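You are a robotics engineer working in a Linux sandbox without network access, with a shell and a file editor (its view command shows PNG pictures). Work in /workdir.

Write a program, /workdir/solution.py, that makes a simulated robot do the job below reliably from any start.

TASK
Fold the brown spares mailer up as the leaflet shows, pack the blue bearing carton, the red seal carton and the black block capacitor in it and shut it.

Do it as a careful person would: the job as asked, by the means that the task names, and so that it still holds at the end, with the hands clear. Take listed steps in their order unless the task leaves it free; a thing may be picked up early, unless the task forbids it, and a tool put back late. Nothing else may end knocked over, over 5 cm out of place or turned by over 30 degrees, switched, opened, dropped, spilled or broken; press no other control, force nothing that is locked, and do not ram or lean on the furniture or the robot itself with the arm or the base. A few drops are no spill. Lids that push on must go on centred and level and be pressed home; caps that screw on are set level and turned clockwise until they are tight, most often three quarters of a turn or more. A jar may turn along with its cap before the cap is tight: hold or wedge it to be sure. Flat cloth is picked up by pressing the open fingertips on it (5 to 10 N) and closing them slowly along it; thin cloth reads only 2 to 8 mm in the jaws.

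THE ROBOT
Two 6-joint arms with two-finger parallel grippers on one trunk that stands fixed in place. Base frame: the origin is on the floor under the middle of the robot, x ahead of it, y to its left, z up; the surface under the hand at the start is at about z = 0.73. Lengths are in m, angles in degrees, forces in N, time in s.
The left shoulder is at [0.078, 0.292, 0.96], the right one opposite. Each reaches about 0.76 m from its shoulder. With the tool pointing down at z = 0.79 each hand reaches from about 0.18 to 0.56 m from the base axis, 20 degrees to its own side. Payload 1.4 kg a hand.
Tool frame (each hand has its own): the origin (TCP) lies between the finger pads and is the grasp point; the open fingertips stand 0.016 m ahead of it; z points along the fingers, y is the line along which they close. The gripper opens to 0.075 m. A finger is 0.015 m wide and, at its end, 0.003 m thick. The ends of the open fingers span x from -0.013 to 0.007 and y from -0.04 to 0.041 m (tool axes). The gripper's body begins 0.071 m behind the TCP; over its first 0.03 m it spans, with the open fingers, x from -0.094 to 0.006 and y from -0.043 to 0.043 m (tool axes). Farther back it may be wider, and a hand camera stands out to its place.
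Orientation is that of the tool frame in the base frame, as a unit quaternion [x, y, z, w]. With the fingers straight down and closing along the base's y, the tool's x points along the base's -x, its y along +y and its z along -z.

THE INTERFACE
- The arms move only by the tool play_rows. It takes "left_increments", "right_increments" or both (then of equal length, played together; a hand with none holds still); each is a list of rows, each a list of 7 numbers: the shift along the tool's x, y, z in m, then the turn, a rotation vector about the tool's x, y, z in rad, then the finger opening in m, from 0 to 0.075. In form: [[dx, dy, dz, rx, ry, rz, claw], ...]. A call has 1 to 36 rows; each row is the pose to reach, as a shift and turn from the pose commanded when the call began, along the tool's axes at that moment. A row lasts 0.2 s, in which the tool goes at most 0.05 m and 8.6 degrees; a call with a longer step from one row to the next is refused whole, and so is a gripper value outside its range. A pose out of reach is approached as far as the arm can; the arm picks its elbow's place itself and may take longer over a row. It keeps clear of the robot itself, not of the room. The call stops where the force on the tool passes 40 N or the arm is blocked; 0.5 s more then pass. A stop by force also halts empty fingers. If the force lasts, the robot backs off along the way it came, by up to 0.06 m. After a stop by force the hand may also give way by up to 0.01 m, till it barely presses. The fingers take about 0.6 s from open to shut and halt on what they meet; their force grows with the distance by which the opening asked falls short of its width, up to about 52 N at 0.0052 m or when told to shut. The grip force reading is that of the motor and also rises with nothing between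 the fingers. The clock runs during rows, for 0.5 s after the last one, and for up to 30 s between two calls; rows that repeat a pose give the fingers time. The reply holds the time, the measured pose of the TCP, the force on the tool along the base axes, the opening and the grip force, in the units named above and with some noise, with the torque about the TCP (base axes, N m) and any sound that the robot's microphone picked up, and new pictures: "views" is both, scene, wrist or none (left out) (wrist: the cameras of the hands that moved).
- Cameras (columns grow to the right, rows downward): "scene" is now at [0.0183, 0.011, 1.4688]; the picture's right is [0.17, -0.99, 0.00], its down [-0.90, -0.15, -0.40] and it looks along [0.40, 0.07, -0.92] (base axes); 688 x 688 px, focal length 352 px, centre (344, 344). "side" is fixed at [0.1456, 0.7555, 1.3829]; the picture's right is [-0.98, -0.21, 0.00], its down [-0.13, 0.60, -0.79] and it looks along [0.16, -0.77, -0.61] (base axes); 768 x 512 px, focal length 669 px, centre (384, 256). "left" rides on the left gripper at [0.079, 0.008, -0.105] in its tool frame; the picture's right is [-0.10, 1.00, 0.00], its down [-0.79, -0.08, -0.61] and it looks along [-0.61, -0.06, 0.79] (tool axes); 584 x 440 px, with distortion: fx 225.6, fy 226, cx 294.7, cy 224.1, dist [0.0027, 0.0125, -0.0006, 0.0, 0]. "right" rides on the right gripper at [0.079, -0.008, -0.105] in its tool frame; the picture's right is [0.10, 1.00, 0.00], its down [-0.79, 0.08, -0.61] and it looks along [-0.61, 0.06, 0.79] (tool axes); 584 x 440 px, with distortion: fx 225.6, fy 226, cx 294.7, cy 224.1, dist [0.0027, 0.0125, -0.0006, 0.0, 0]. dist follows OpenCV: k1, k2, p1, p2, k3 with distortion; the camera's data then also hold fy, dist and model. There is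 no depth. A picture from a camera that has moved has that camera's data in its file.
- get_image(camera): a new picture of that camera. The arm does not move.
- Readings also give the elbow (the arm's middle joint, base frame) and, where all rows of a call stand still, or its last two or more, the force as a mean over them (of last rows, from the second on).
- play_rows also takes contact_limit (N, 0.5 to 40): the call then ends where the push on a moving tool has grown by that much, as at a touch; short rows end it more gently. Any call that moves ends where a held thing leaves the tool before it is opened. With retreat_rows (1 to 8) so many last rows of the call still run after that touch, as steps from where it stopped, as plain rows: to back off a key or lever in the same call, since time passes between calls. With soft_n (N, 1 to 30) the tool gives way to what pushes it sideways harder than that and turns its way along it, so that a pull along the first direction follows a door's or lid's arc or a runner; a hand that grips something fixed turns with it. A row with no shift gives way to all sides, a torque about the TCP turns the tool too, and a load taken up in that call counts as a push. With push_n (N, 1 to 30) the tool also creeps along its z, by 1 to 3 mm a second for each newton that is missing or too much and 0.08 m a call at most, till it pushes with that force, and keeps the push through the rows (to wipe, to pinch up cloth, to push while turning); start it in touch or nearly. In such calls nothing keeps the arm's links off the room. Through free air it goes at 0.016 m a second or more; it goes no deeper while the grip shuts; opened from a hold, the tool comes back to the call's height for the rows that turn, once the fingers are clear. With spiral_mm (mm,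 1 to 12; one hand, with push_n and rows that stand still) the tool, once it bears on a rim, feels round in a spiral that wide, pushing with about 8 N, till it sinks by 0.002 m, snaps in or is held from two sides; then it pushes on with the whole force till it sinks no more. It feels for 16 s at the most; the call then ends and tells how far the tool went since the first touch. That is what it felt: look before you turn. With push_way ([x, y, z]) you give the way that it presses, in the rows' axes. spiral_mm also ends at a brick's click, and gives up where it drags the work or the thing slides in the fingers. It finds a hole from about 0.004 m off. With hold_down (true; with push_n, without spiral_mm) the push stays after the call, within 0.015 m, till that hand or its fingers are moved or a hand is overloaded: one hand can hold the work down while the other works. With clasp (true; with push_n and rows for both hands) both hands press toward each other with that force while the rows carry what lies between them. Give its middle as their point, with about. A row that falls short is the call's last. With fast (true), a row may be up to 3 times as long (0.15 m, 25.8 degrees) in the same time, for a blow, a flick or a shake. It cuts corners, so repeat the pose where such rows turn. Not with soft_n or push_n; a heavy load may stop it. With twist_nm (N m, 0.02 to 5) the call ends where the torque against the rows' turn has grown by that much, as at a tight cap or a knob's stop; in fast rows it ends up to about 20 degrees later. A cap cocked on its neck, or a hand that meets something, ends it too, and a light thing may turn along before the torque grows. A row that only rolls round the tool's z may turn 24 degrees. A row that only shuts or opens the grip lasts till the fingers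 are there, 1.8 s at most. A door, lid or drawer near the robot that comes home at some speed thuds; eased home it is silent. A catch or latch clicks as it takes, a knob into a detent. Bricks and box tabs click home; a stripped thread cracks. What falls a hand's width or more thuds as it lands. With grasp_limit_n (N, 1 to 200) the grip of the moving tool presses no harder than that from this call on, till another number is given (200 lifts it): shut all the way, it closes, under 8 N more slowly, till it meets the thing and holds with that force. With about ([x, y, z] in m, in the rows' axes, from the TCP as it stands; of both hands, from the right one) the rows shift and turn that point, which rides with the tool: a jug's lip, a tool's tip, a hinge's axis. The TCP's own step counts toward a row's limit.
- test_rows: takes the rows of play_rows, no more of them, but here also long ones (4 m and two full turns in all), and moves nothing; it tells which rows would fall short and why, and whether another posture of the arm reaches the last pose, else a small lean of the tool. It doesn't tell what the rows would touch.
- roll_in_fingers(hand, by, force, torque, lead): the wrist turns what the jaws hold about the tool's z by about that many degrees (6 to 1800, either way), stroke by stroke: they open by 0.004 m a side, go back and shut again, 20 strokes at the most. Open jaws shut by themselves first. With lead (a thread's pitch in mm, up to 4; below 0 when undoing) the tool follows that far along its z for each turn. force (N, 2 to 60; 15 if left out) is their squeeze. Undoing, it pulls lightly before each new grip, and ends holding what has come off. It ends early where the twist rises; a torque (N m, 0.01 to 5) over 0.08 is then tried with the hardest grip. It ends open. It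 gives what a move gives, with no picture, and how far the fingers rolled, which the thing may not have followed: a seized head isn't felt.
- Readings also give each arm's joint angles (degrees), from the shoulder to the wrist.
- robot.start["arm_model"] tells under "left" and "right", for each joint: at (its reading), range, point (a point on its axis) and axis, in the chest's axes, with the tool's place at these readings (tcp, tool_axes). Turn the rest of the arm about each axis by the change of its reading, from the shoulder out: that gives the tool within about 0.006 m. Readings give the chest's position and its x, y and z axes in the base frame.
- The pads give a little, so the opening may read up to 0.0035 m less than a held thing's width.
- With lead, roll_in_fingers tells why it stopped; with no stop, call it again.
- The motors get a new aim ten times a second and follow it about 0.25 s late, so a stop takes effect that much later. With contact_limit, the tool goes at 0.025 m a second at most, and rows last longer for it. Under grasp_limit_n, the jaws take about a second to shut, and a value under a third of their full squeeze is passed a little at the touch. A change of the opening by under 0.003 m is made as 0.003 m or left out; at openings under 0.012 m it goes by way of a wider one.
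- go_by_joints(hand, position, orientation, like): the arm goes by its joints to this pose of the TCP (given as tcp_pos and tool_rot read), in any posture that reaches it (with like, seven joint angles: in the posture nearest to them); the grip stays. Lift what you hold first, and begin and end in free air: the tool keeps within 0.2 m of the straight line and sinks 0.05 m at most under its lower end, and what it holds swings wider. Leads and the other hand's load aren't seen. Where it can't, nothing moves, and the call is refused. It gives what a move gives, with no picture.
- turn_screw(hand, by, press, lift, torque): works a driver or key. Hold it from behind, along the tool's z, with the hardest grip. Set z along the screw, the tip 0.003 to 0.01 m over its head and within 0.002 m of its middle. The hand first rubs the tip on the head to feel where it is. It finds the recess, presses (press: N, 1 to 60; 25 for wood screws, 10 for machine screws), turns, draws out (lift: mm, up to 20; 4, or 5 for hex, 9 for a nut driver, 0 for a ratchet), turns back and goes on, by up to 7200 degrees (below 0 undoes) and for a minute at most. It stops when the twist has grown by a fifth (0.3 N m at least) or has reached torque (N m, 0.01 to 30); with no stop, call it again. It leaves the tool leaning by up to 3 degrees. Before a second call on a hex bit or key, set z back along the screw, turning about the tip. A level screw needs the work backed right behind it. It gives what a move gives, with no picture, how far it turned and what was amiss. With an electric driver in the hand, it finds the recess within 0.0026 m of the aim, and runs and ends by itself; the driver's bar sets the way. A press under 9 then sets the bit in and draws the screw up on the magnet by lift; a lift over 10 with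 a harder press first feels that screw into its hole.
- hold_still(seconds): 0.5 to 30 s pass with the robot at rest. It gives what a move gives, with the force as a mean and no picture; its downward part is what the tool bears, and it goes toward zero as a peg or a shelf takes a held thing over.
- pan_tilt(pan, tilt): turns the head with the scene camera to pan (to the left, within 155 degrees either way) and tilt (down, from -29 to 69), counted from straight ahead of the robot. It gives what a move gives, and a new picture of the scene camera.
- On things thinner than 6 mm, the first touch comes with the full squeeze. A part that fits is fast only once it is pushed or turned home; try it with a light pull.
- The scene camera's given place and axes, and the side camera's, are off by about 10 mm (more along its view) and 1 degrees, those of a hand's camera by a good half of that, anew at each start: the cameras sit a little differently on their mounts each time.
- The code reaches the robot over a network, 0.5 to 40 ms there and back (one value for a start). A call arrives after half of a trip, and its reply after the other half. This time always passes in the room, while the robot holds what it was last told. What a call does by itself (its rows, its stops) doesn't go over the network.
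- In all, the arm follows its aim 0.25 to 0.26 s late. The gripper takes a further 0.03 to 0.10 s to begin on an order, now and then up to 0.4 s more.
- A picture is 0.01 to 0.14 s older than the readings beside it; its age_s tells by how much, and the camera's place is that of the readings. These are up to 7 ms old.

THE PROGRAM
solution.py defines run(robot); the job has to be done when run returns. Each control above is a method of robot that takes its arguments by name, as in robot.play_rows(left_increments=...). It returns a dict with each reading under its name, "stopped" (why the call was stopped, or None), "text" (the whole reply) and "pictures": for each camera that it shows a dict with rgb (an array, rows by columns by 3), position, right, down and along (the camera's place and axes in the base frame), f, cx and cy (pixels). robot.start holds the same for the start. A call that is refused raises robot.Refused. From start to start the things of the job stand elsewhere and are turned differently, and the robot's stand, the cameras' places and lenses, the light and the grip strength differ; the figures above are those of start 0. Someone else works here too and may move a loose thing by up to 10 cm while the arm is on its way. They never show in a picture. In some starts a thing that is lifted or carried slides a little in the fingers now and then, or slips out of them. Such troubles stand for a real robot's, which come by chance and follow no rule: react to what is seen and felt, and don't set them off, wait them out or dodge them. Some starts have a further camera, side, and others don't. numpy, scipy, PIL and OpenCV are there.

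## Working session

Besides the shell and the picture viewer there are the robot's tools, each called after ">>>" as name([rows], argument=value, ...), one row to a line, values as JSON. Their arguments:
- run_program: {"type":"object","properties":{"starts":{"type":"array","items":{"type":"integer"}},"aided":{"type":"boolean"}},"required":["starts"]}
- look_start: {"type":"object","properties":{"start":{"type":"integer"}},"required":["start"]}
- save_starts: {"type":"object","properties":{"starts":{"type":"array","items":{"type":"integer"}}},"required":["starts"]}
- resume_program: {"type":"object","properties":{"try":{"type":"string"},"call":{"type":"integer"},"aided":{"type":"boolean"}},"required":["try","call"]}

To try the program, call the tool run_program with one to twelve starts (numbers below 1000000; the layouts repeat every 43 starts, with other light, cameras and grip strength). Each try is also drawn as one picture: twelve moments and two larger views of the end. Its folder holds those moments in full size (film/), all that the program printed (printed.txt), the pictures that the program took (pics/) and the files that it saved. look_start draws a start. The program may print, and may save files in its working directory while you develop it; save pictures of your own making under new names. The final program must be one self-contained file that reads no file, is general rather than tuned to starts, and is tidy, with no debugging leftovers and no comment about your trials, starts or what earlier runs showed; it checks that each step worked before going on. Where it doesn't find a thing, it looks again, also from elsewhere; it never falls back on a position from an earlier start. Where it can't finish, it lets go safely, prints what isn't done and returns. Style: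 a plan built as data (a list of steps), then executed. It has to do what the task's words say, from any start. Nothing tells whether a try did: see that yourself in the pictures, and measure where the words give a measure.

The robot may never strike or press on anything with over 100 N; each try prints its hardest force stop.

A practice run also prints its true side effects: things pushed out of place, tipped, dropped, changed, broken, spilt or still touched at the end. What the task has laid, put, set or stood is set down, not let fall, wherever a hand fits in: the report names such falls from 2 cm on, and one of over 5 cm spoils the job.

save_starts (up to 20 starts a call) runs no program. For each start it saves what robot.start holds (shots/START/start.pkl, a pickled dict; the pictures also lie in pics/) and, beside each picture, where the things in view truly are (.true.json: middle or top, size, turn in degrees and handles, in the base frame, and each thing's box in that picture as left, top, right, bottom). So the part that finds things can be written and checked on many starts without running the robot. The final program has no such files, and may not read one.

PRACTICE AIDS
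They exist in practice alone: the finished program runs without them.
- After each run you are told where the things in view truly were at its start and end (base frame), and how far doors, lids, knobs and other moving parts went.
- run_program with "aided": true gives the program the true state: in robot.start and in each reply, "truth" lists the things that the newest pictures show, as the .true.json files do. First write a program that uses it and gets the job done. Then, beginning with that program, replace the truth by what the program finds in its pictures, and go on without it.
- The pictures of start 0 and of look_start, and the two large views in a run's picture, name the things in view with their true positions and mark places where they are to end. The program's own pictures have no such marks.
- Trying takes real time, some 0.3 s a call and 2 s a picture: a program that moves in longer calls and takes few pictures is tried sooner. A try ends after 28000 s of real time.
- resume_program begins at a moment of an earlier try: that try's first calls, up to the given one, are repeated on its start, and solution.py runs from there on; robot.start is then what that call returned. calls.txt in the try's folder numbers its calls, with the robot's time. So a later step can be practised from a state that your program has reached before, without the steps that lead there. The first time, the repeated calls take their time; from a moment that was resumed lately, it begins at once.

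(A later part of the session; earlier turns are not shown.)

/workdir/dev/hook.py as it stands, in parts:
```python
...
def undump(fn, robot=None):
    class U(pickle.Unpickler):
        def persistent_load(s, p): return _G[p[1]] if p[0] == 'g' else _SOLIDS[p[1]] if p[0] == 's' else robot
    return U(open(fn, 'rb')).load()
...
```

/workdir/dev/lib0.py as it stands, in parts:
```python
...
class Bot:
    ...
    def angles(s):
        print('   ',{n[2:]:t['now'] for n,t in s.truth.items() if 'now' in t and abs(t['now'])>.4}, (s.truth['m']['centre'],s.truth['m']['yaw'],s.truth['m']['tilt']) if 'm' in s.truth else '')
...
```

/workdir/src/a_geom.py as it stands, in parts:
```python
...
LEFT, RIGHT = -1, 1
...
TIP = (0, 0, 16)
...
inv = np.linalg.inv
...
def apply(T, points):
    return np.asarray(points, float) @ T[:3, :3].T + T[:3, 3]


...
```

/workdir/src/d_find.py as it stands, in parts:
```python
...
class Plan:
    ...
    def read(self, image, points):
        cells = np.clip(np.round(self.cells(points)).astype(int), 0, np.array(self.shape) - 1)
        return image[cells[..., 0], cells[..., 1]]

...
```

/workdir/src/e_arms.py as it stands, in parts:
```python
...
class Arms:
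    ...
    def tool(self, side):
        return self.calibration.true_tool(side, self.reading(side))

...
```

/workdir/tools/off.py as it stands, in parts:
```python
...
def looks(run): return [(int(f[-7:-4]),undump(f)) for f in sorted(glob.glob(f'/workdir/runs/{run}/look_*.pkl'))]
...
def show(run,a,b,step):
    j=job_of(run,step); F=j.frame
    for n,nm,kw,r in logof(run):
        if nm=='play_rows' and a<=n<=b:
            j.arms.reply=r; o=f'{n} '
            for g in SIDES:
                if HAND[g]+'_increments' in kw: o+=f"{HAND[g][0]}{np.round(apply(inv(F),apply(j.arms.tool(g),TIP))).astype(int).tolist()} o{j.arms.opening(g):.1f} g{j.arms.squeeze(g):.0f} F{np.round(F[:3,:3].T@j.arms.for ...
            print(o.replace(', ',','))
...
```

>>> run_program(starts=[8,18,2,20,35], aided=true)

```text
start 8: the program ran to its end; ended at 829 s after 672 calls; force stops 1, the hardest at 43 N; side effects: none; picture: runs/088_start8/film.png
truly, at the start (base frame, m): brown spares mailer middle [0.437, 0.112, 0.731], turned -111.0 degrees; blue bearing carton middle [0.62, 0.433, 0.738], turned -3.0 degrees; brown spares mailer inside top [0.441, 0.11, 0.733], turned -111.0 degrees; red seal carton middle [0.711, 0.324, 0.74], turned -41.0 degrees; black block capacitor middle [0.485, -0.167, 0.739], turned 155.0 degrees; brown spares mailer left front ear middle [0.402, 0.246, 0.731], turned to -0.0 degrees (shut 90.0, open 0.0); brown spares mailer left wall top middle [0.495, 0.261, 0.731], turned to -0.0 degrees (shut 90.0, open 0.0); brown spares mailer left inner wall middle [0.507, 0.292, 0.731], turned to -0.0 degrees (shut 90.0, open 0.0); brown spares mailer left outer wall middle [0.483, 0.228, 0.731], turned to -0.0 degrees (shut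 90.0, open 0.0); brown spares mailer front wall middle [0.36, 0.141, 0.731], turned to 0.0 degrees (shut 90.0, open 0.0); brown spares mailer right inner wall middle [0.367, -0.069, 0.731], turned to -0.0 degrees (shut 90.0, open 0.0); brown spares mailer right front ear middle [0.321, 0.036, 0.731], turned to -0.0 degrees (shut 90.0, open 0.0); brown spares mailer right wall top middle [0.38, -0.038, 0.731], turned to -0.0 degrees (shut 90.0, open 0.0); brown spares mailer left back ear middle [0.554, 0.187, 0.731], turned to 0.0 degrees (shut 90.0, open 0.0); brown spares mailer right outer wall middle [0.392, -0.005, 0.731], turned to -0.0 degrees (shut 90.0, open 0.0); brown spares mailer back wall middle [0.515, 0.081, 0.731], turned to -0.0 degrees (shut 90.0, open 0.0)
truly, at the end (base frame, m): brown spares mailer middle [0.379, 0.007, 0.732], turned -94.0 degrees; blue bearing carton middle [0.569, 0.38, 0.738], turned 8.0 degrees; brown spares mailer inside top [0.383, 0.007, 0.733], turned -94.0 degrees; red seal carton middle [0.609, 0.266, 0.74], turned -79.0 degrees; black block capacitor middle [0.516, -0.198, 0.739], turned -167.0 degrees; brown spares mailer right inner wall middle [0.364, -0.186, 0.732], turned to 0.0 degrees (shut 90.0, open 0.0); brown spares mailer right wall top middle [0.367, -0.152, 0.732], turned to -0.1 degrees (shut 90.0, open 0.0); brown spares mailer right front ear middle [0.29, -0.099, 0.74], turned to -0.6 degrees (shut 90.0, open 0.0); brown spares mailer left front ear middle [0.308, 0.126, 0.74], turned to 0.0 degrees (shut 90.0, open 0.0); brown spares mailer left inner wall middle [0.394, 0.2, 0.732], turned to -0.0 degrees (shut 90.0, open 0.0); brown spares mailer right outer wall middle [0.369, -0.117, 0.732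], turned to 0.0 degrees (shut 90.0, open 0.0); brown spares mailer left wall top middle [0.391, 0.167, 0.732], turned to 0.0 degrees (shut 90.0, open 0.0); brown spares mailer left outer wall middle [0.389, 0.132, 0.732], turned to -0.0 degrees (shut 90.0, open 0.0); brown spares mailer right back ear middle [0.452, -0.111, 0.732], turned to 0.0 degrees (shut 90.0, open 0.0); brown spares mailer front wall middle [0.298, 0.013, 0.741], turned to 16.8 degrees (shut 90.0, open 0.0); brown spares mailer left back ear middle [0.469, 0.113, 0.732], turned to 0.1 degrees (shut 90.0, open 0.0)
truly, parts that move: brown spares mailer left front ear turns from 90 (shut) to 0 (open) degrees: -0 at the start, -0 to -0 on the way, 0 at the end; brown spares mailer left wall top turns from 90 (shut) to 0 (open) degrees: -0 at the start, -0 to -0 on the way, 0 at the end; brown spares mailer left inner wall turns from 90 (shut) to 0 (open) degrees: -0 at the start, -0 to -0 on the way, -0 at the end; brown spares mailer left outer wall turns from 90 (shut) to 0 (open) degrees: -0 at the start, -0 to 0.1 on the way, -0 at the end; brown spares mailer front wall turns from 90 (shut) to 0 (open) degrees: 0 at the start, 0 to 37.4 on the way, 16.8 at the end; brown spares mailer right inner wall turns from 90 (shut) to 0 (open) degrees: -0 at the start, -0 to 0.1 on the way, 0 at the end; brown spares mailer right front ear turns from 90 (shut) to 0 (open) degrees: -0 at the start, -0.6 to -0 on the way, -0.6 at the end; brown spares mailer right wall top turns from 90 (shut) to 0 (open) degrees: -0 at the start, -0.1 to -0 on the way, -0.1 at the end
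   [109] gripped 2.6:  r67.4[2,-2,16]
   [113] 9: front14  r66.7[-1,-2,10]
   [122] gripped -0.2:  l66.7[1,-2,13] r66.5[-1,-2,11]
   [123] REACH right row 1 (row 1: the arm can't take that pose from this posture; short by 0.0 m and 5.0 degrees)
   [129] 28: front37  l58.0[-1,-1,16] r75.0[-1,-1,3]
   [135] STOP stopped in row 6 (right hand): the force on the tool passed its limit at 43 N (the readings are from
7 [97-138] FAIL 369,7,-93/379,12,-92 front2/37 :: raise the front wall: stopped in row 6 (right hand): the force on the tool passed its limit at 43 N (the readings are from after the stop); the commanded pose is now the measured one
   [171] gripped 2.5:  r60.5[2,-4,27]
   [181] gripped 3.0:  r58.7[2,-4,27]
   [191] gripped 3.2:  r58.4[2,-4,26]
7 [160-197] FAIL 371,6,-94/388,16,-92 :: raise the front wall: the fingers missed the front wall's edge
6 [203-302] FAIL 378,4,-94/385,11,-92 :: square the blank: the blank does not stay where it is dragged
   [409] gripped 2.1: front20  r56.6[3,-4,26]
   [420] gripped 2.5: front19  r57.7[3,-5,26]
   [430] gripped 3.6: front18  r58.2[1,-5,25]
7 [398-436] FAIL 373,4,-94/388,13,-93 :: raise the front wall: the fingers missed the front wall's edge
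6 [442-541] FAIL 377,4,-95/384,10,-93 :: square the blank: the blank does not stay where it is dragged
   [636] gripped 2.9:  r61.2[0,-3,20]
   [647] gripped 2.4:  r63.0[3,-4,25]
   [657] gripped 3.1:  r58.4[1,-5,23]
   [658] REACH right row 1 (row 1: the arm can't take that pose from this posture; short by 0.0 m and 8.0 degrees)
7 [625-663] FAIL 372,4,-94/387,12,-94 :: raise the front wall: the fingers missed the front wall's edge
UNDONE ['raise the front wall']

start 18: the program ran to its end; ended at 421 s after 336 calls; force stops 0; side effects: none; picture: runs/088_start18/film.png
truly, at the start (base frame, m): brown spares mailer middle [0.427, 0.117, 0.731], turned -97.0 degrees; blue bearing carton middle [0.721, 0.392, 0.738], turned -114.0 degrees; brown spares mailer inside top [0.431, 0.116, 0.733], turned -97.0 degrees; red seal carton middle [0.4, 0.484, 0.74], turned 81.0 degrees; black block capacitor middle [0.441, -0.261, 0.739], turned -56.0 degrees; brown spares mailer right front ear middle [0.333, 0.014, 0.731], turned to -0.0 degrees (shut 90.0, open 0.0); brown spares mailer right wall top middle [0.409, -0.042, 0.731], turned to -0.0 degrees (shut 90.0, open 0.0); brown spares mailer right inner wall middle [0.405, -0.076, 0.731], turned to -0.0 degrees (shut 90.0, open 0.0); brown spares mailer right outer wall middle [0.413, -0.007, 0.731], turned to -0.0 degrees (shut 90.0, open 0.0); brown spares mailer front wall middle [0.345, 0.126, 0.731], turned to -0.0 degrees (shut 90.0, open 0.0); brown spares mailer left front ear middle [0.359, 0.238, 0.731], turned to -0.0 degrees (shut 90.0, open 0.0); brown spares mailer right back ear middle [0.495, -0.004, 0.731], turned to 0.0 degrees (shut 90.0, open 0.0); brown spares mailer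 left outer wall middle [0.441, 0.241, 0.731], turned to -0.0 degrees (shut 90.0, open 0.0); brown spares mailer left wall top middle [0.445, 0.276, 0.731], turned to -0.0 degrees (shut 90.0, open 0.0); brown spares mailer left inner wall middle [0.449, 0.309, 0.731], turned to -0.0 degrees (shut 90.0, open 0.0); brown spares mailer back wall middle [0.51, 0.107, 0.731], turned to -0.0 degrees (shut 90.0, open 0.0)
truly, at the end (base frame, m): brown spares mailer middle [0.403, 0.0, 0.731], turned -87.0 degrees; blue bearing carton middle [0.586, 0.384, 0.738], turned -81.0 degrees; brown spares mailer inside top [0.407, 0.001, 0.733], turned -87.0 degrees; red seal carton middle [0.4, 0.484, 0.74], turned 81.0 degrees; black block capacitor middle [0.516, -0.258, 0.739], turned -85.0 degrees; brown spares mailer right front ear middle [0.355, -0.093, 0.769], turned to 87.5 degrees (shut 90.0, open 0.0); brown spares mailer left inner wall middle [0.394, 0.194, 0.732], turned to -0.0 degrees (shut 90.0, open 0.0); brown spares mailer right inner wall middle [0.412, -0.193, 0.732], turned to 0.1 degrees (shut 90.0, open 0.0); brown spares mailer left front ear middle [0.346, 0.088, 0.769], turned to 88.9 degrees (shut 90.0, open 0.0); brown spares mailer right wall top middle [0.41, -0.159, 0.732], turned to -0.1 degrees (shut 90.0, open 0.0); brown spares mailer left wall top middle [0.396, 0.16, 0.732], turned to -0.0 degrees (shut 90.0, open 0.0); brown spares mailer right outer wall middle [0.409, -0.125, 0.732], turned to 0.1 degrees (shut 90.0, open 0.0); brown spares mailer left outer wall middle [0.397, 0.125, 0.732], turned to 0.0 degrees (shut 90.0, open 0.0); brown spares mailer right back ear middle [0.452, -0.089, 0.768], turned to 85.9 degrees (shut 90.0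, open 0.0); brown spares mailer right lid wing middle [0.51, -0.1, 0.832], turned to 0.4 degrees (shut 90.0, open 0.0); brown spares mailer left back ear middle [0.445, 0.101, 0.768], turned to 67.0 degrees (shut 90.0, open 0.0)
truly, parts that move: brown spares mailer right front ear turns from 90 (shut) to 0 (open) degrees: -0 at the start, -0 to 172 on the way, 87.5 at the end; brown spares mailer right wall top turns from 90 (shut) to 0 (open) degrees: -0 at the start, -0.1 to -0 on the way, -0.1 at the end; brown spares mailer right inner wall turns from 90 (shut) to 0 (open) degrees: -0 at the start, -0 to 0.1 on the way, 0.1 at the end; brown spares mailer right outer wall turns from 90 (shut) to 0 (open) degrees: -0 at the start, -0 to 0.3 on the way, 0.1 at the end; brown spares mailer front wall turns from 90 (shut) to 0 (open) degrees: -0 at the start, -26.1 to 90.5 on the way, 51.2 at the end; brown spares mailer left front ear turns from 90 (shut) to 0 (open) degrees: -0 at the start, -0 to 172 on the way, 88.9 at the end; brown spares mailer right back ear turns from 90 (shut) to 0 (open) degrees: 0 at the start, 0 to 170.6 on the way, 85.9 at the end; brown spares mailer left outer wall turns from 90 (shut) to 0 (open) degrees: -0 at the start, -5.2 to 0.3 on the way, 0 at the end
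   [43] STOP stopped in row 3 (left hand): the force on the tool changed by as much as was asked; the commanded p
   [99] gripped 0.9:  r64.4[-1,0,12]
   [110] gripped 0.8:  r67.5[0,-2,12]
   [114] 9: front14  r67.2[-1,-2,10]
   [122] gripped 1.0:  l57.7[1,-2,8] r59.5[0,-1,12]
   [133] gripped 1.2:  l60.9[1,0,9] r59.2[-1,-1,12]
   [144] gripped 1.0:  l66.8[0,-2,12] r59.2[-1,-1,12]
   [151] 28: front34  l58.4[0,-4,12]
   [159] gripped 0.5:  l58.4[0,-2,13] r50.4[0,0,8]
   [164] STOP stopped in row 4 (right hand): the held thing left the tool; the commanded pose is now the measured 
   [166] STOP stopped in row 1 (right hand): the held thing left the tool; the commanded pose is now the measured 
   [168] STOP stopped in row 1 (right hand): the held thing left the tool; the commanded pose is now the measured 
7 [87] raise the front wall: 409,9,-93/419,18,-91
   [237] erect: back90 beL90  l2.1[0,2,1] r2.1[0,-1,22]
   [245] astride: back66 beL80  l14.3[-3,-6,3] r2.4[-1,0,19]
   [249] dragged: back75 feL93 beL90  l3.2[-2,-8,23] r2.4[-1,1,19]
   [252] hard: back76  l2.1[-3,0,1] r2.4[1,-1,20]
15 [233-258] FAIL 378,-10,-93/391,1,-91 back68/76 :: join the left ears: the back wall did not come upright
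   [269] astride: back66 beL82  l14.0[-1,-6,4] r2.4[0,-1,20]
   [273] dragged: back77 feL95 beL91  l3.2[-1,-6,21] r2.1[-1,2,20]
   [276] hard: back78  l2.1[-2,0,0] r2.1[1,-1,21]
15 [262-282] FAIL 377,-9,-92/391,1,-90 back68/78 :: join the left ears: the back wall did not come upright
   [293] astride: back66 feL89 beL80  l14.3[-2,-7,4] r2.4[-1,1,20]
   [297] dragged: back77 feL93 beL90  l3.2[-2,-6,22] r2.4[-1,0,20]
   [300] hard: back79  l2.1[-2,0,0] r2.4[3,-1,22]
15 [286-306] FAIL 379,-9,-93/393,1,-91 back68/79 :: join the left ears: the back wall did not come upright
   [316] astride: back66 beL78  l14.0[-1,0,1] r2.4[-1,0,20]
   [320] dragged: front90 feL95  l1.4[0,-2,17] r2.4[-1,3,18]
15 [310-325] FAIL 379,-9,-93/392,1,-90 back68/66 feL90/95 beL90/78 :: join the left ears: the left hand missed the ears
UNDONE ['join the left ears']

start 2: the program ran to its end; ended at 878 s after 671 calls; force stops 0; side effects: none; picture: runs/088_start2/film.png
truly, at the start (base frame, m): brown spares mailer middle [0.403, 0.047, 0.731], turned 176.0 degrees; blue bearing carton middle [0.493, 0.26, 0.738], turned -147.0 degrees; brown spares mailer inside top [0.402, 0.043, 0.733], turned 176.0 degrees; red seal carton middle [0.365, 0.289, 0.74], turned -107.0 degrees; black block capacitor middle [0.39, -0.307, 0.739], turned 144.0 degrees; brown spares mailer right back ear middle [0.284, -0.026, 0.731], turned to 0.0 degrees (shut 90.0, open 0.0); brown spares mailer right lid wing middle [0.286, -0.109, 0.731], turned to 0.0 degrees (shut 90.0, open 0.0); brown spares mailer right outer wall middle [0.278, 0.056, 0.731], turned to -0.0 degrees (shut 90.0, open 0.0); brown spares mailer right wall top middle [0.243, 0.059, 0.731], turned to -0.0 degrees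 (shut 90.0, open 0.0); brown spares mailer right inner wall middle [0.209, 0.061, 0.731], turned to -0.0 degrees (shut 90.0, open 0.0); brown spares mailer front wall middle [0.409, 0.13, 0.731], turned to 0.0 degrees (shut 90.0, open 0.0); brown spares mailer right front ear middle [0.296, 0.137, 0.731], turned to -0.0 degrees (shut 90.0, open 0.0); brown spares mailer back wall middle [0.397, -0.036, 0.731], turned to -0.0 degrees (shut 90.0, open 0.0); brown spares mailer lid middle [0.391, -0.117, 0.731], turned to -0.0 degrees (shut 90.0, open 0.0); brown spares mailer left front ear middle [0.521, 0.12, 0.731], turned to -0.0 degrees (shut 90.0, open 0.0); brown spares mailer tuck flap middle [0.385, -0.194, 0.731], turned to -0.0 degrees (shut 90.0, open 0.0)
truly, at the end (base frame, m): brown spares mailer middle [0.364, 0.003, 0.731], turned -87.0 degrees; blue bearing carton middle [0.358, 0.05, 0.741], turned -180.0 degrees; brown spares mailer inside top [0.367, 0.003, 0.733], turned -87.0 degrees; red seal carton middle [0.359, -0.002, 0.743], turned 3.0 degrees; black block capacitor middle [0.365, -0.051, 0.742], turned -177.0 degrees; brown spares mailer left wall top middle [0.359, 0.093, 0.795], turned to 79.4 degrees (shut 90.0, open 0.0); brown spares mailer left lid wing middle [0.357, 0.08, 0.806], turned to 101.1 degrees (shut 90.0, open 0.0); brown spares mailer left front ear middle [0.331, 0.091, 0.761], turned to 89.5 degrees (shut 90.0, open 0.0); brown spares mailer left outer wall middle [0.359, 0.096, 0.763], turned to 89.7 degrees (shut 90.0, open 0.0); brown spares mailer left inner wall middle [0.36, 0.089, 0.765], turned to 99.8 degrees (shut 90.0, open 0.0); brown spares mailer right wall top middle [0.368, -0.087, 0.795], turned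 to 82.4 degrees (shut 90.0, open 0.0); brown spares mailer right lid wing middle [0.364, -0.076, 0.806], turned to 98.5 degrees (shut 90.0, open 0.0); brown spares mailer left back ear middle [0.388, 0.094, 0.761], turned to 89.5 degrees (shut 90.0, open 0.0); brown spares mailer tuck flap middle [0.308, 0.0, 0.841], turned to 63.3 degrees (shut 90.0, open 0.0); brown spares mailer right outer wall middle [0.368, -0.091, 0.763], turned to 89.6 degrees (shut 90.0, open 0.0); brown spares mailer right inner wall middle [0.367, -0.084, 0.765], turned to 96.9 degrees (shut 90.0, open 0.0)
truly, parts that move: brown spares mailer right back ear turns from 90 (shut) to 0 (open) degrees: 0 at the start, 0 to 169.6 on the way, 89.5 at the end; brown spares mailer right lid wing turns from 90 (shut) to 0 (open) degrees: 0 at the start, -1.2 to 172 on the way, 98.5 at the end; brown spares mailer right outer wall turns from 90 (shut) to 0 (open) degrees: -0 at the start, -0.2 to 90.4 on the way, 89.6 at the end; brown spares mailer right wall top turns from 90 (shut) to 0 (open) degrees: -0 at the start, -0.1 to 98.6 on the way, 82.4 at the end; brown spares mailer right inner wall turns from 90 (shut) to 0 (open) degrees: -0 at the start, -0 to 110.1 on the way, 96.9 at the end; brown spares mailer front wall turns from 90 (shut) to 0 (open) degrees: 0 at the start, -26.6 to 91.2 on the way, 91.2 at the end; brown spares mailer right front ear turns from 90 (shut) to 0 (open) degrees: -0 at the start, -0 to 171.3 on the way, 89.5 at the end; brown spares mailer back wall turns from 90 (shut) to 0 (open) degrees: -0 at the start, -0 to 138.8 on the way, 91.2 at the end
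-0.1:  l58.7[0,0,16] r51.8[-1,-2,13]
   [296] STOP stopped in row 1 (right hand): the held thing left the tool; the commanded pose is now the measured 
7 [253] raise the front wall: 355,-1,-93/344,-6,-94
   [365] erect: back90 beL90  l2.1[-1,1,5] r2.2[1,-1,20]
   [372] astride: back68 beL86  l14.1[-1,0,0] r2.2[2,-1,18]
   [376] dragged: back91 beL90  l2.9[-2,-2,11] r2.2[0,-1,19]
   [379] hard:  l2.2[1,1,1] r2.2[1,0,19]
15 [361] join the left ears: 379,2,-90/368,-3,-91 back92/91
   [408] STOP stopped in row 1 (right hand): the held thing left the tool; the commanded pose is now the measured 
   [417] heard click
   [447] REACH left  row 1 (row 1: the arm can't take that pose from this posture; short by 0.0 m and 3.0 degrees)
   [452] heard click
17 [431] roll the left side w: 388,-4,-90/374,-12,-91,t2
   [487] STOP stopped in row 3 (left hand): the held thing left the tool; the commanded pose is now the measured o
19 [467-490] FAIL 390,-1,-89/377,-10,-91 lid-2 tL85/79 :: pack the blue bearing carton: the blue bearing carton slipped out
   [510] STOP stopped in row 2 (left hand): the force on the tool changed by as much as was asked; the commanded p
   [525] STOP stopped in row 2 (right hand): the force on the tool changed by as much as was asked; the commanded 
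21 [527] pack the red seal ca: 390,-1,-90/378,-10,-91 lid-2 tL86/79
27 [593] crease the lid: 384,5,-91/372,-2,-93 lid16 tuck81/81 wL103/104 tL88/79 wR103/99
   [601] STOP stopped in row 13 (left hand): the held thing left the tool; the commanded pose is now the measured 
   [603] entering: lid71 tuck104  l43.4[-2,-1,3] r45.3[0,0,-1]
   [605] down: lid80 tuck98  l74.9[0,-1,19] r45.3[-1,0,1]
28 [599-613] FAIL 376,7,-88/364,-1,-90 lid45 tL87/79 oR96/90 :: shut the lid: the lid does not stay shut
   [620] entering: front91 lid74 tuck89  l42.6[1,-1,4] r45.3[-1,0,0]
   [622] down: lid86 tuck53  l75.0[0,0,14] r45.3[0,-1,0]
28 [617-630] FAIL 374,9,-87/362,1,-89 lid51 oL95/90 tL87/79 oR97/90 :: shut the lid: the lid does not stay shut
   [637] entering: lid76 tuck85  l43.4[0,-2,1] r45.3[0,0,0]
   [639] down: lid86 tuck56  l74.9[0,2,12] r45.3[0,1,0]
28 [634-647] FAIL 375,10,-86/362,2,-88 lid51 oL97/90 tL87/79 oR97/90 :: shut the lid: the lid does not stay shut
   [654] entering: lid76 tuck85  l43.4[1,0,1] r45.3[0,-1,0]
   [656] down: lid86 tuck57  l74.9[1,2,11] r45.3[-1,0,0]
28 [651-664] FAIL 376,11,-86/364,3,-87 lid53 oL98/90 tL87/79 oR98/90 :: shut the lid: the lid does not stay shut
UNDONE ['shut the lid']

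start 20: the program ran to its end; ended at 409 s after 308 calls; force stops 1, the hardest at 40 N; side effects: none; picture: runs/088_start20/film.png
truly, at the start (base frame, m): brown spares mailer middle [0.278, 0.091, 0.731], turned -99.0 degrees; blue bearing carton middle [0.234, 0.34, 0.738], turned 145.0 degrees; brown spares mailer inside top [0.282, 0.091, 0.733], turned -99.0 degrees; red seal carton middle [0.424, 0.275, 0.74], turned 75.0 degrees; black block capacitor middle [0.4, -0.139, 0.739], turned 51.0 degrees; brown spares mailer right outer wall middle [0.258, -0.032, 0.731], turned to -0.0 degrees (shut 90.0, open 0.0); brown spares mailer left wall top middle [0.304, 0.249, 0.731], turned to -0.0 degrees (shut 90.0, open 0.0); brown spares mailer left inner wall middle [0.31, 0.282, 0.731], turned to -0.0 degrees (shut 90.0, open 0.0); brown spares mailer right wall top middle [0.252, -0.067, 0.731], turned to -0.0 degrees (shut 90.0, open 0.0); brown spares mailer left outer wall middle [0.299, 0.215, 0.731], turned to -0.0 degrees (shut 90.0, open 0.0); brown spares mailer right back ear middle [0.34, -0.033, 0.731], turned to 0.0 degrees (shut 90.0, open 0.0); brown spares mailer right inner wall middle [0.246, -0.1, 0.731], turned to -0.0 degrees (shut 90.0, open 0.0); brown spares mailer left front ear middle [0.216, 0.216, 0.731], turned to -0.0 degrees (shut 90.0, open 0.0); brown spares mailer right front ear middle [0.179, -0.006, 0.731], turned to -0.0 degrees (shut 90.0, open 0.0); brown spares mailer left back ear middle [0.377, 0.189, 0.731], turned to 0.0 degrees (shut 90.0, open 0.0); brown spares mailer back wall middle [0.36, 0.078, 0.731], turned to -0.0 degrees (shut 90.0, open 0.0)
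truly, at the end (base frame, m): brown spares mailer middle [0.39, 0.003, 0.731], turned -85.0 degrees; blue bearing carton middle [0.472, 0.375, 0.738], turned 146.0 degrees; brown spares mailer inside top [0.394, 0.003, 0.733], turned -85.0 degrees; red seal carton middle [0.502, 0.265, 0.74], turned 84.0 degrees; black block capacitor middle [0.51, -0.198, 0.739], turned 104.0 degrees; brown spares mailer left inner wall middle [0.372, 0.196, 0.732], turned to 0.0 degrees (shut 90.0, open 0.0); brown spares mailer right front ear middle [0.347, -0.093, 0.769], turned to 85.8 degrees (shut 90.0, open 0.0); brown spares mailer right inner wall middle [0.408, -0.19, 0.732], turned to 0.1 degrees (shut 90.0, open 0.0); brown spares mailer left wall top middle [0.376, 0.162, 0.732], turned to -0.1 degrees (shut 90.0, open 0.0); brown spares mailer left front ear middle [0.331, 0.088, 0.769], turned to 87.6 degrees (shut 90.0, open 0.0); brown spares mailer right wall top middle [0.405, -0.156, 0.732], turned to -0.1 degrees (shut 90.0, open 0.0); brown spares mailer left outer wall middle [0.379, 0.127, 0.732], turned to 0.0 degrees (shut 90.0, open 0.0); brown spares mailer right outer wall middle [0.402, -0.122, 0.732], turned to 0.0 degrees (shut 90.0, open 0.0); brown spares mailer left back ear middle [0.434, 0.106, 0.768], turned to 66.0 degrees (shut 90.0, open 0.0); brown spares mailer left lid wing middle [0.499, 0.118, 0.822], turned to -1.1 degrees (shut 90.0, open 0.0); brown spares mailer right back ear middle [0.45, -0.083, 0.769], turned to 86.6 degrees (shut 90.0, open 0.0)
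truly, parts that move: brown spares mailer right outer wall turns from 90 (shut) to 0 (open) degrees: -0 at the start, -0 to 1 on the way, 0 at the end; brown spares mailer left wall top turns from 90 (shut) to 0 (open) degrees: -0 at the start, -0.1 to -0 on the way, -0.1 at the end; brown spares mailer left inner wall turns from 90 (shut) to 0 (open) degrees: -0 at the start, -0 to 0.1 on the way, 0 at the end; brown spares mailer right wall top turns from 90 (shut) to 0 (open) degrees: -0 at the start, -0.1 to -0 on the way, -0.1 at the end; brown spares mailer left outer wall turns from 90 (shut) to 0 (open) degrees: -0 at the start, -4.8 to 0.8 on the way, 0 at the end; brown spares mailer right back ear turns from 90 (shut) to 0 (open) degrees: 0 at the start, 0 to 170.5 on the way, 86.6 at the end; brown spares mailer right inner wall turns from 90 (shut) to 0 (open) degrees: -0 at the start, -0 to 0.1 on the way, 0.1 at the end; brown spares mailer left front ear turns from 90 (shut) to 0 (open) degrees: -0 at the start, -0 to 172 on the way, 87.6 at the end
   [110] gripped 2.7:  r60.7[2,-3,20]
   [119] gripped 3.6:  r67.0[-1,-2,12]
   [123] 9: front13  r64.0[-1,-3,11]
   [130] gripped 1.5:  l67.3[2,-3,15] r63.6[-1,-2,12]
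   [137] 28: front40  l58.8[-1,-3,13]
   [143] gripped 2.2:  l58.5[1,-2,12] r46.2[0,-1,10]
   [148] STOP stopped in row 2 (right hand): the force on the tool passed its limit at 40 N (the readings are from
   [149] STOP stopped in row 1 (right hand): the held thing left the tool; the commanded pose is now the measured 
   [151] STOP stopped in row 1 (right hand): the held thing left the tool; the commanded pose is now the measured 
7 [100] raise the front wall: 353,5,-90/361,13,-88
   [219] erect: back90 beL91  l2.2[0,1,2] r2.2[2,0,23]
   [227] astride: back52 beL77  l14.1[0,0,0] r2.2[-1,0,22]
   [231] dragged: front91 feL94  l0.7[-3,-7,23] r3.0[-3,5,19]
15 [215-236] FAIL 373,-6,-89/381,4,-87 back68/52 feL90/92 beL89/77 feR98/86 :: join the left ears: the left hand missed the ears
   [246] astride: front89 feL88 beL73  l13.3[0,-1,0] r2.2[1,-1,22]
   [250] dragged: front91 feL94  l1.1[-2,-7,24] r3.0[-4,5,18]
   [253] hard: front90  l1.1[-1,-1,3] r2.2[-1,2,22]
15 [240-259] FAIL 371,-7,-90/380,4,-87 back68/52 beL90/73 oR6/0 :: join the left ears: the back wall did not come upright
   [269] astride: feL89  l14.1[-1,0,0] r2.2[1,0,22]
   [273] dragged: front92 feL95  l0.0[-4,-7,27] r3.0[-4,6,19]
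15 [263-278] FAIL 371,-7,-90/380,4,-87 back68/52 beL90/73 oR6/0 :: join the left ears: the left hand missed the ears
   [288] astride: front89 feL88 beL66  l14.1[0,0,0] r2.2[-1,0,21]
   [292] dragged: front91 feL95  l0.0[-4,-5,22] r3.0[-4,5,19]
15 [282-297] FAIL 371,-7,-90/379,4,-87 back68/52 beL90/66 oR6/0 :: join the left ears: the left hand missed the ears
UNDONE ['join the left ears']

start 35: the program ran to its end; ended at 498 s after 399 calls; force stops 0; side effects: none; picture: runs/088_start35/film.png
truly, at the start (base frame, m): brown spares mailer middle [0.461, 0.079, 0.731], turned -72.0 degrees; blue bearing carton middle [0.688, 0.344, 0.738], turned 25.0 degrees; brown spares mailer inside top [0.465, 0.08, 0.733], turned -72.0 degrees; red seal carton middle [0.497, 0.319, 0.74], turned 109.0 degrees; black block capacitor middle [0.634, -0.219, 0.739], turned -169.0 degrees; brown spares mailer right front ear middle [0.417, -0.053, 0.731], turned to -0.0 degrees (shut 90.0, open 0.0); large former block middle [0.42, 0.54, 0.736], turned -8.0 degrees; brown spares mailer front wall middle [0.382, 0.054, 0.731], turned to 0.0 degrees (shut 90.0, open 0.0); small former block middle [0.43, 0.64, 0.736], turned 8.0 degrees; brown spares mailer right outer wall middle [0.499, -0.04, 0.731], turned to -0.0 degrees (shut 90.0, open 0.0); brown spares mailer right wall top middle [0.509, -0.074, 0.731], turned to -0.0 degrees (shut 90.0, open 0.0); brown spares mailer right inner wall middle [0.519, -0.106, 0.731], turned to -0.0 degrees (shut 90.0, open 0.0); brown spares mailer left front ear middle [0.349, 0.161, 0.731], turned to -0.0 degrees (shut 90.0, open 0.0); steel clamp collar middle [0.545, 0.555, 0.735], turned -90.0 degrees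; brown spares mailer right back ear middle [0.573, -0.004, 0.731], turned to 0.0 degrees (shut 90.0, open 0.0); brown spares mailer back wall middle [0.54, 0.104, 0.731], turned to -0.0 degrees (shut 90.0, open 0.0)
truly, at the end (base frame, m): brown spares mailer middle [0.403, -0.012, 0.731], turned -92.0 degrees; blue bearing carton middle [0.606, 0.35, 0.738], turned 6.0 degrees; brown spares mailer inside top [0.407, -0.012, 0.733], turned -92.0 degrees; red seal carton middle [0.475, 0.354, 0.74], turned 99.0 degrees; black block capacitor middle [0.575, -0.225, 0.739], turned -175.0 degrees; brown spares mailer left inner wall middle [0.408, 0.182, 0.732], turned to 0.0 degrees (shut 90.0, open 0.0); brown spares mailer right inner wall middle [0.398, -0.205, 0.732], turned to 0.0 degrees (shut 90.0, open 0.0); brown spares mailer right front ear middle [0.348, -0.101, 0.769], turned to 88.0 degrees (shut 90.0, open 0.0); brown spares mailer left front ear middle [0.353, 0.081, 0.769], turned to 87.8 degrees (shut 90.0, open 0.0); brown spares mailer left wall top middle [0.407, 0.148, 0.732], turned to -0.1 degrees (shut 90.0, open 0.0); brown spares mailer right wall top middle [0.398, -0.171, 0.732], turned to -0.0 degrees (shut 90.0, open 0.0); brown spares mailer left outer wall middle [0.406, 0.113, 0.732], turned to 0.2 degrees (shut 90.0, open 0.0); brown spares mailer right outer wall middle [0.399, -0.137, 0.732], turned to 0.1 degrees (shut 90.0, open 0.0); brown spares mailer left back ear middle [0.456, 0.081, 0.769], turned to 79.2 degrees (shut 90.0, open 0.0); brown spares mailer right back ear middle [0.45, -0.105, 0.769], turned to 84.9 degrees (shut 90.0, open 0.0); brown spares mailer left lid wing middle [0.522, 0.09, 0.824], turned to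 -0.8 degrees (shut 90.0, open 0.0)
truly, parts that move: brown spares mailer right front ear turns from 90 (shut) to 0 (open) degrees: -0 at the start, -0 to 171.9 on the way, 88 at the end; brown spares mailer front wall turns from 90 (shut) to 0 (open) degrees: 0 at the start, -26.1 to 91.9 on the way, 51.9 at the end; brown spares mailer right outer wall turns from 90 (shut) to 0 (open) degrees: -0 at the start, -0 to 0.6 on the way, 0.1 at the end; brown spares mailer right wall top turns from 90 (shut) to 0 (open) degrees: -0 at the start, -0.1 to -0 on the way, -0 at the end; brown spares mailer right inner wall turns from 90 (shut) to 0 (open) degrees: -0 at the start, -0 to 0.1 on the way, 0 at the end; brown spares mailer left front ear turns from 90 (shut) to 0 (open) degrees: -0 at the start, -0 to 172 on the way, 87.8 at the end; brown spares mailer right back ear turns from 90 (shut) to 0 (open) degrees: 0 at the start, 0 to 168.4 on the way, 84.9 at the end; brown spares mailer back wall turns from 90 (shut) to 0 (open) degrees: -0 at the start, -0 to 138.6 on the way, 55.3 at the end
   [47] STOP stopped in row 3 (left hand): the force on the tool changed by as much as was asked; the commanded p
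   [115] gripped 1.1:  r61.9[0,-1,10]
   [126] gripped 0.8:  r71.0[-1,-2,12]
   [130] 9:  r51.6[-1,1,9]
   [137] gripped 1.8:  l0.0[1,1,3] r0.0[0,1,3]
   [147] gripped 2.0:  l0.0[1,2,6]
   [157] gripped 2.0:  l0.0[0,1,10]
7 [103-163] FAIL 367,2,-87/351,-6,-86 :: raise the front wall: the fingers missed the front wall's edge
   [198] gripped 1.0:  r67.0[0,-2,15]
   [202] 9: front13  r66.5[-1,-2,12]
   [210] gripped 1.5:  l63.8[1,-1,9] r66.2[0,0,12]
   [217] 28: front37  l58.8[0,-3,11]
   [225] gripped 0.9:  l58.6[1,-1,10] r49.2[-3,-1,5]
   [230] STOP stopped in row 4 (right hand): the held thing left the tool; the commanded pose is now the measured 
   [232] STOP stopped in row 1 (right hand): the held thing left the tool; the commanded pose is now the measured 
7 [186] raise the front wall: 357,2,-86/364,-6,-88
   [301] erect: back90 beL91  l2.2[-3,-9,17] r2.2[4,-2,22]
   [309] astride: back57 beL85  l14.2[1,0,0] r2.2[2,-1,22]
   [313] dragged: feL94  l1.4[-3,-4,21] r2.2[0,1,20]
   [316] hard:  l1.2[-3,0,0] r2.2[2,1,20]
15 [297-322] FAIL 381,-3,-91/392,-11,-93 back68/57 beR92/85 :: join the left ears: the back wall did not come upright
   [333] astride: feL88  l14.4[-1,1,0] r2.2[2,-1,20]
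   [337] dragged: feL95  l1.4[-1,-1,16] r2.2[0,3,20]
   [340] hard:  l1.2[-1,0,0] r2.2[1,-1,21]
15 [326-346] FAIL 380,-3,-90/391,-10,-93 back68/57 oL6/0 beR94/85 :: join the left ears: the back wall did not come upright
   [356] astride: back54 feL88  l14.4[0,-1,1] r2.2[2,-1,21]
   [360] dragged: front92 feL92  l1.0[-4,-7,25] r2.9[0,5,16]
15 [350-365] FAIL 380,-3,-90/392,-10,-93 back68/54 beL90/83 oL6/0 beR94/85 :: join the left ears: the left hand missed the ears
   [375] astride: front88 feL88 beL79  l13.9[0,-1,0] r2.2[2,0,21]
   [379] dragged: feL93  l1.2[-1,-2,16] r2.2[0,3,19]
   [382] hard:  l1.2[-2,0,0] r2.2[2,1,20]
15 [369-388] FAIL 380,-2,-90/391,-10,-93 back68/54 beL90/79 beR97/85 :: join the left ears: the back wall did not come upright
UNDONE ['join the left ears']
```

```bash
cd /workdir && cat > /tmp/t.py <<'E'
exec(open('/workdir/tools/off.py').read())
for run in ('088_start20','088_start35','088_start18','088_start2','085_start0','085_start12','085_start29'):
    j,a=undump(f'/workdir/runs/{run}/state_15.pkl')
    Ls=[(n,d) for n,d in looks(run) if n<=a]; T=Ls[-1][1]['truth']
    print(run,a,'est back',round(j.angles['back']),'beL',round(j.angles['back ear',LEFT]),'front',round(j.angles['front']),'true',{k[2:]:round(T[k]['now']) for k in T if k in('m back wall','m left back ear','m front wall')},'holder',np.round(apply(inv(j.frame)@j.arms.tool(RIGHT),TIP),1))
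    c=j.arms.calibration; print('   J',np.round(c.joints[LEFT],1),np.round(c.joints[RIGHT],1))
    show(run,a,a+18,15) if run in ('088_start20','088_start18','085_start0') else None
E
python /tmp/t.py
```

```text
088_start20 215 est back 49 beL 89 front 89 true {'left back ear': 85, 'back wall': 49, 'front wall': 88} holder [ 63.3 -57.7  26.1]
   J [ 0.6 -1.   0.4 -0.3 -1.4  0.2] [-0.3 -1.4  1.1  1.5  2.4 -0.9]
216 l[-94,55,43] o50.0 g0 F[0,-2,2] 
217 l[-93,54,42] o2.2 g56 F[1,0,-1] 
218 l[-90,23,34] o2.2 g56 F[0,1,2] 
220 l[-93,16,30] o12.9 g0 F[0,0,1] 
221 l[-90,-12,88] o12.9 g0 F[-1,1,0] 
222 l[-90,-11,88] o40.0 g0 F[-1,1,-1] 
223 l[-88,7,33] o40.0 g0 F[0,-1,1] 
224 l[-91,12,25] o14.1 g0 F[0,0,0] 
225 l[-88,20,28] o14.1 g0 F[0,0,0] 
226 l[-90,20,27] o14.1 g0 F[0,0,0] 
228 l[-90,20,27] o0.7 g56 F[-1,0,0] 
229 l[-90,20,27] o0.7 g56 F[0,-1,0] 
230 l[-90,15,19] o0.7 g56 F[-3,-7,23] 
232 l[-89,17,24] o0.4 g56 F[0,0,0] 
233 l[-89,17,23] o0.4 g56 F[0,-1,0] 
088_start35 297 est back 50 beL 94 front 89 true {'front wall': 88, 'back wall': 49, 'left back ear': 88} holder [ 59.9 -51.3  31.8]
   J [-3.8 -0.7  1.   3.1 -4.   1.6] [ 1.9 -1.7  1.2 -2.3  1.1  2.5]
088_start18 233 est back 48 beL 89 front 87 true {'front wall': 89, 'back wall': 49, 'left back ear': 86} holder [ 59.8 -52.5  29.3]
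   J [ 0.8 -1.5  0.9 -0.7 -1.2  0.6] [-2.  -1.2  1.4  1.8 -1.2  0.9]
234 l[-90,58,45] o49.7 g0 F[0,0,1] 
235 l[-92,56,43] o2.1 g57 F[0,1,0] 
236 l[-89,24,34] o2.1 g57 F[0,2,1] 
238 l[-91,18,30] o12.9 g0 F[0,1,0] 
239 l[-89,-12,91] o12.9 g0 F[0,0,-1] 
240 l[-90,-12,91] o40.3 g0 F[1,0,0] 
241 l[-88,8,35] o40.3 g0 F[0,0,1] 
242 l[-89,12,25] o14.0 g0 F[-1,-3,2] 
243 l[-93,15,25] o14.3 g0 F[-1,-5,5] 
244 l[-91,17,25] o14.3 g0 F[-3,-6,3] 
246 l[-91,17,25] o1.8 g57 F[-1,-4,0] 
247 l[-91,17,25] o2.4 g13 F[-1,-6,3] 
248 l[-88,10,16] o3.2 g14 F[-2,-8,23] 
250 l[-88,8,18] o2.4 g10 F[-1,1,1] 
251 l[-88,8,18] o2.1 g57 F[-3,0,1] 
088_start2 361 est back 49 beL 90 front 87 true {'front wall': 88, 'back wall': 49, 'left back ear': 86} holder [ 63.2 -52.   29.2]
   J [-1.8 -1.3  0.4 -1.4 -0.   0.4] [ 1.8 -1.4  0.  -5.3  0.5  1.3]
085_start0 231 est back 50 beL 91 front 89 true {'front wall': 89, 'back wall': 49, 'left back ear': 86} holder [ 59.9 -52.2  29.3]
   J [-1.5 -1.2  0.8 -0.5 -2.1  2.7] [ 0.4 -1.7  1.  -2.4 -0.3 -0.7]
232 l[-93,57,46] o49.9 g0 F[-1,-1,1] 
233 l[-93,56,45] o2.2 g52 F[-1,-2,1] 
234 l[-92,24,36] o2.2 g52 F[-3,-10,20] 
236 l[-93,18,29] o13.1 g0 F[0,0,0] 
237 l[-92,-10,89] o13.1 g0 F[0,1,-2] 
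238 l[-92,-10,89] o40.1 g0 F[-1,0,0] 
239 l[-90,10,33] o40.1 g0 F[0,-1,0] 
240 l[-90,17,27] o14.2 g0 F[0,-1,0] 
241 l[-90,18,27] o14.2 g0 F[-1,0,0] 
243 l[-90,18,27] o2.2 g52 F[-1,-2,2] 
244 l[-91,18,27] o2.6 g13 F[0,0,1] 
245 l[-91,4,7] o2.8 g10 F[0,-1,8] 
247 l[-91,4,9] o2.8 g9 F[0,1,1] 
248 l[-91,4,9] o2.3 g52 F[1,2,0] 
085_start12 195 est back 48 beL 95 front 88 true {'back wall': 48, 'front wall': 88, 'left back ear': 88} holder [ 62.9 -51.6  28.9]
   J [-2.  -0.1 -0.3  4.2  3.5 -1.4] [ 3.2 -1.5  0.4 -3.5  0.   0.8]
085_start29 172 est back 48 beL 87 front 88 true {'front wall': 88, 'back wall': 49, 'left back ear': 86} holder [ 60.6 -53.   29.8]
   J [ 1.2 -0.7 -0.5 -1.   0.  -1.6] [-0.6 -1.   0.3  0.6  1.3  0.6]
```

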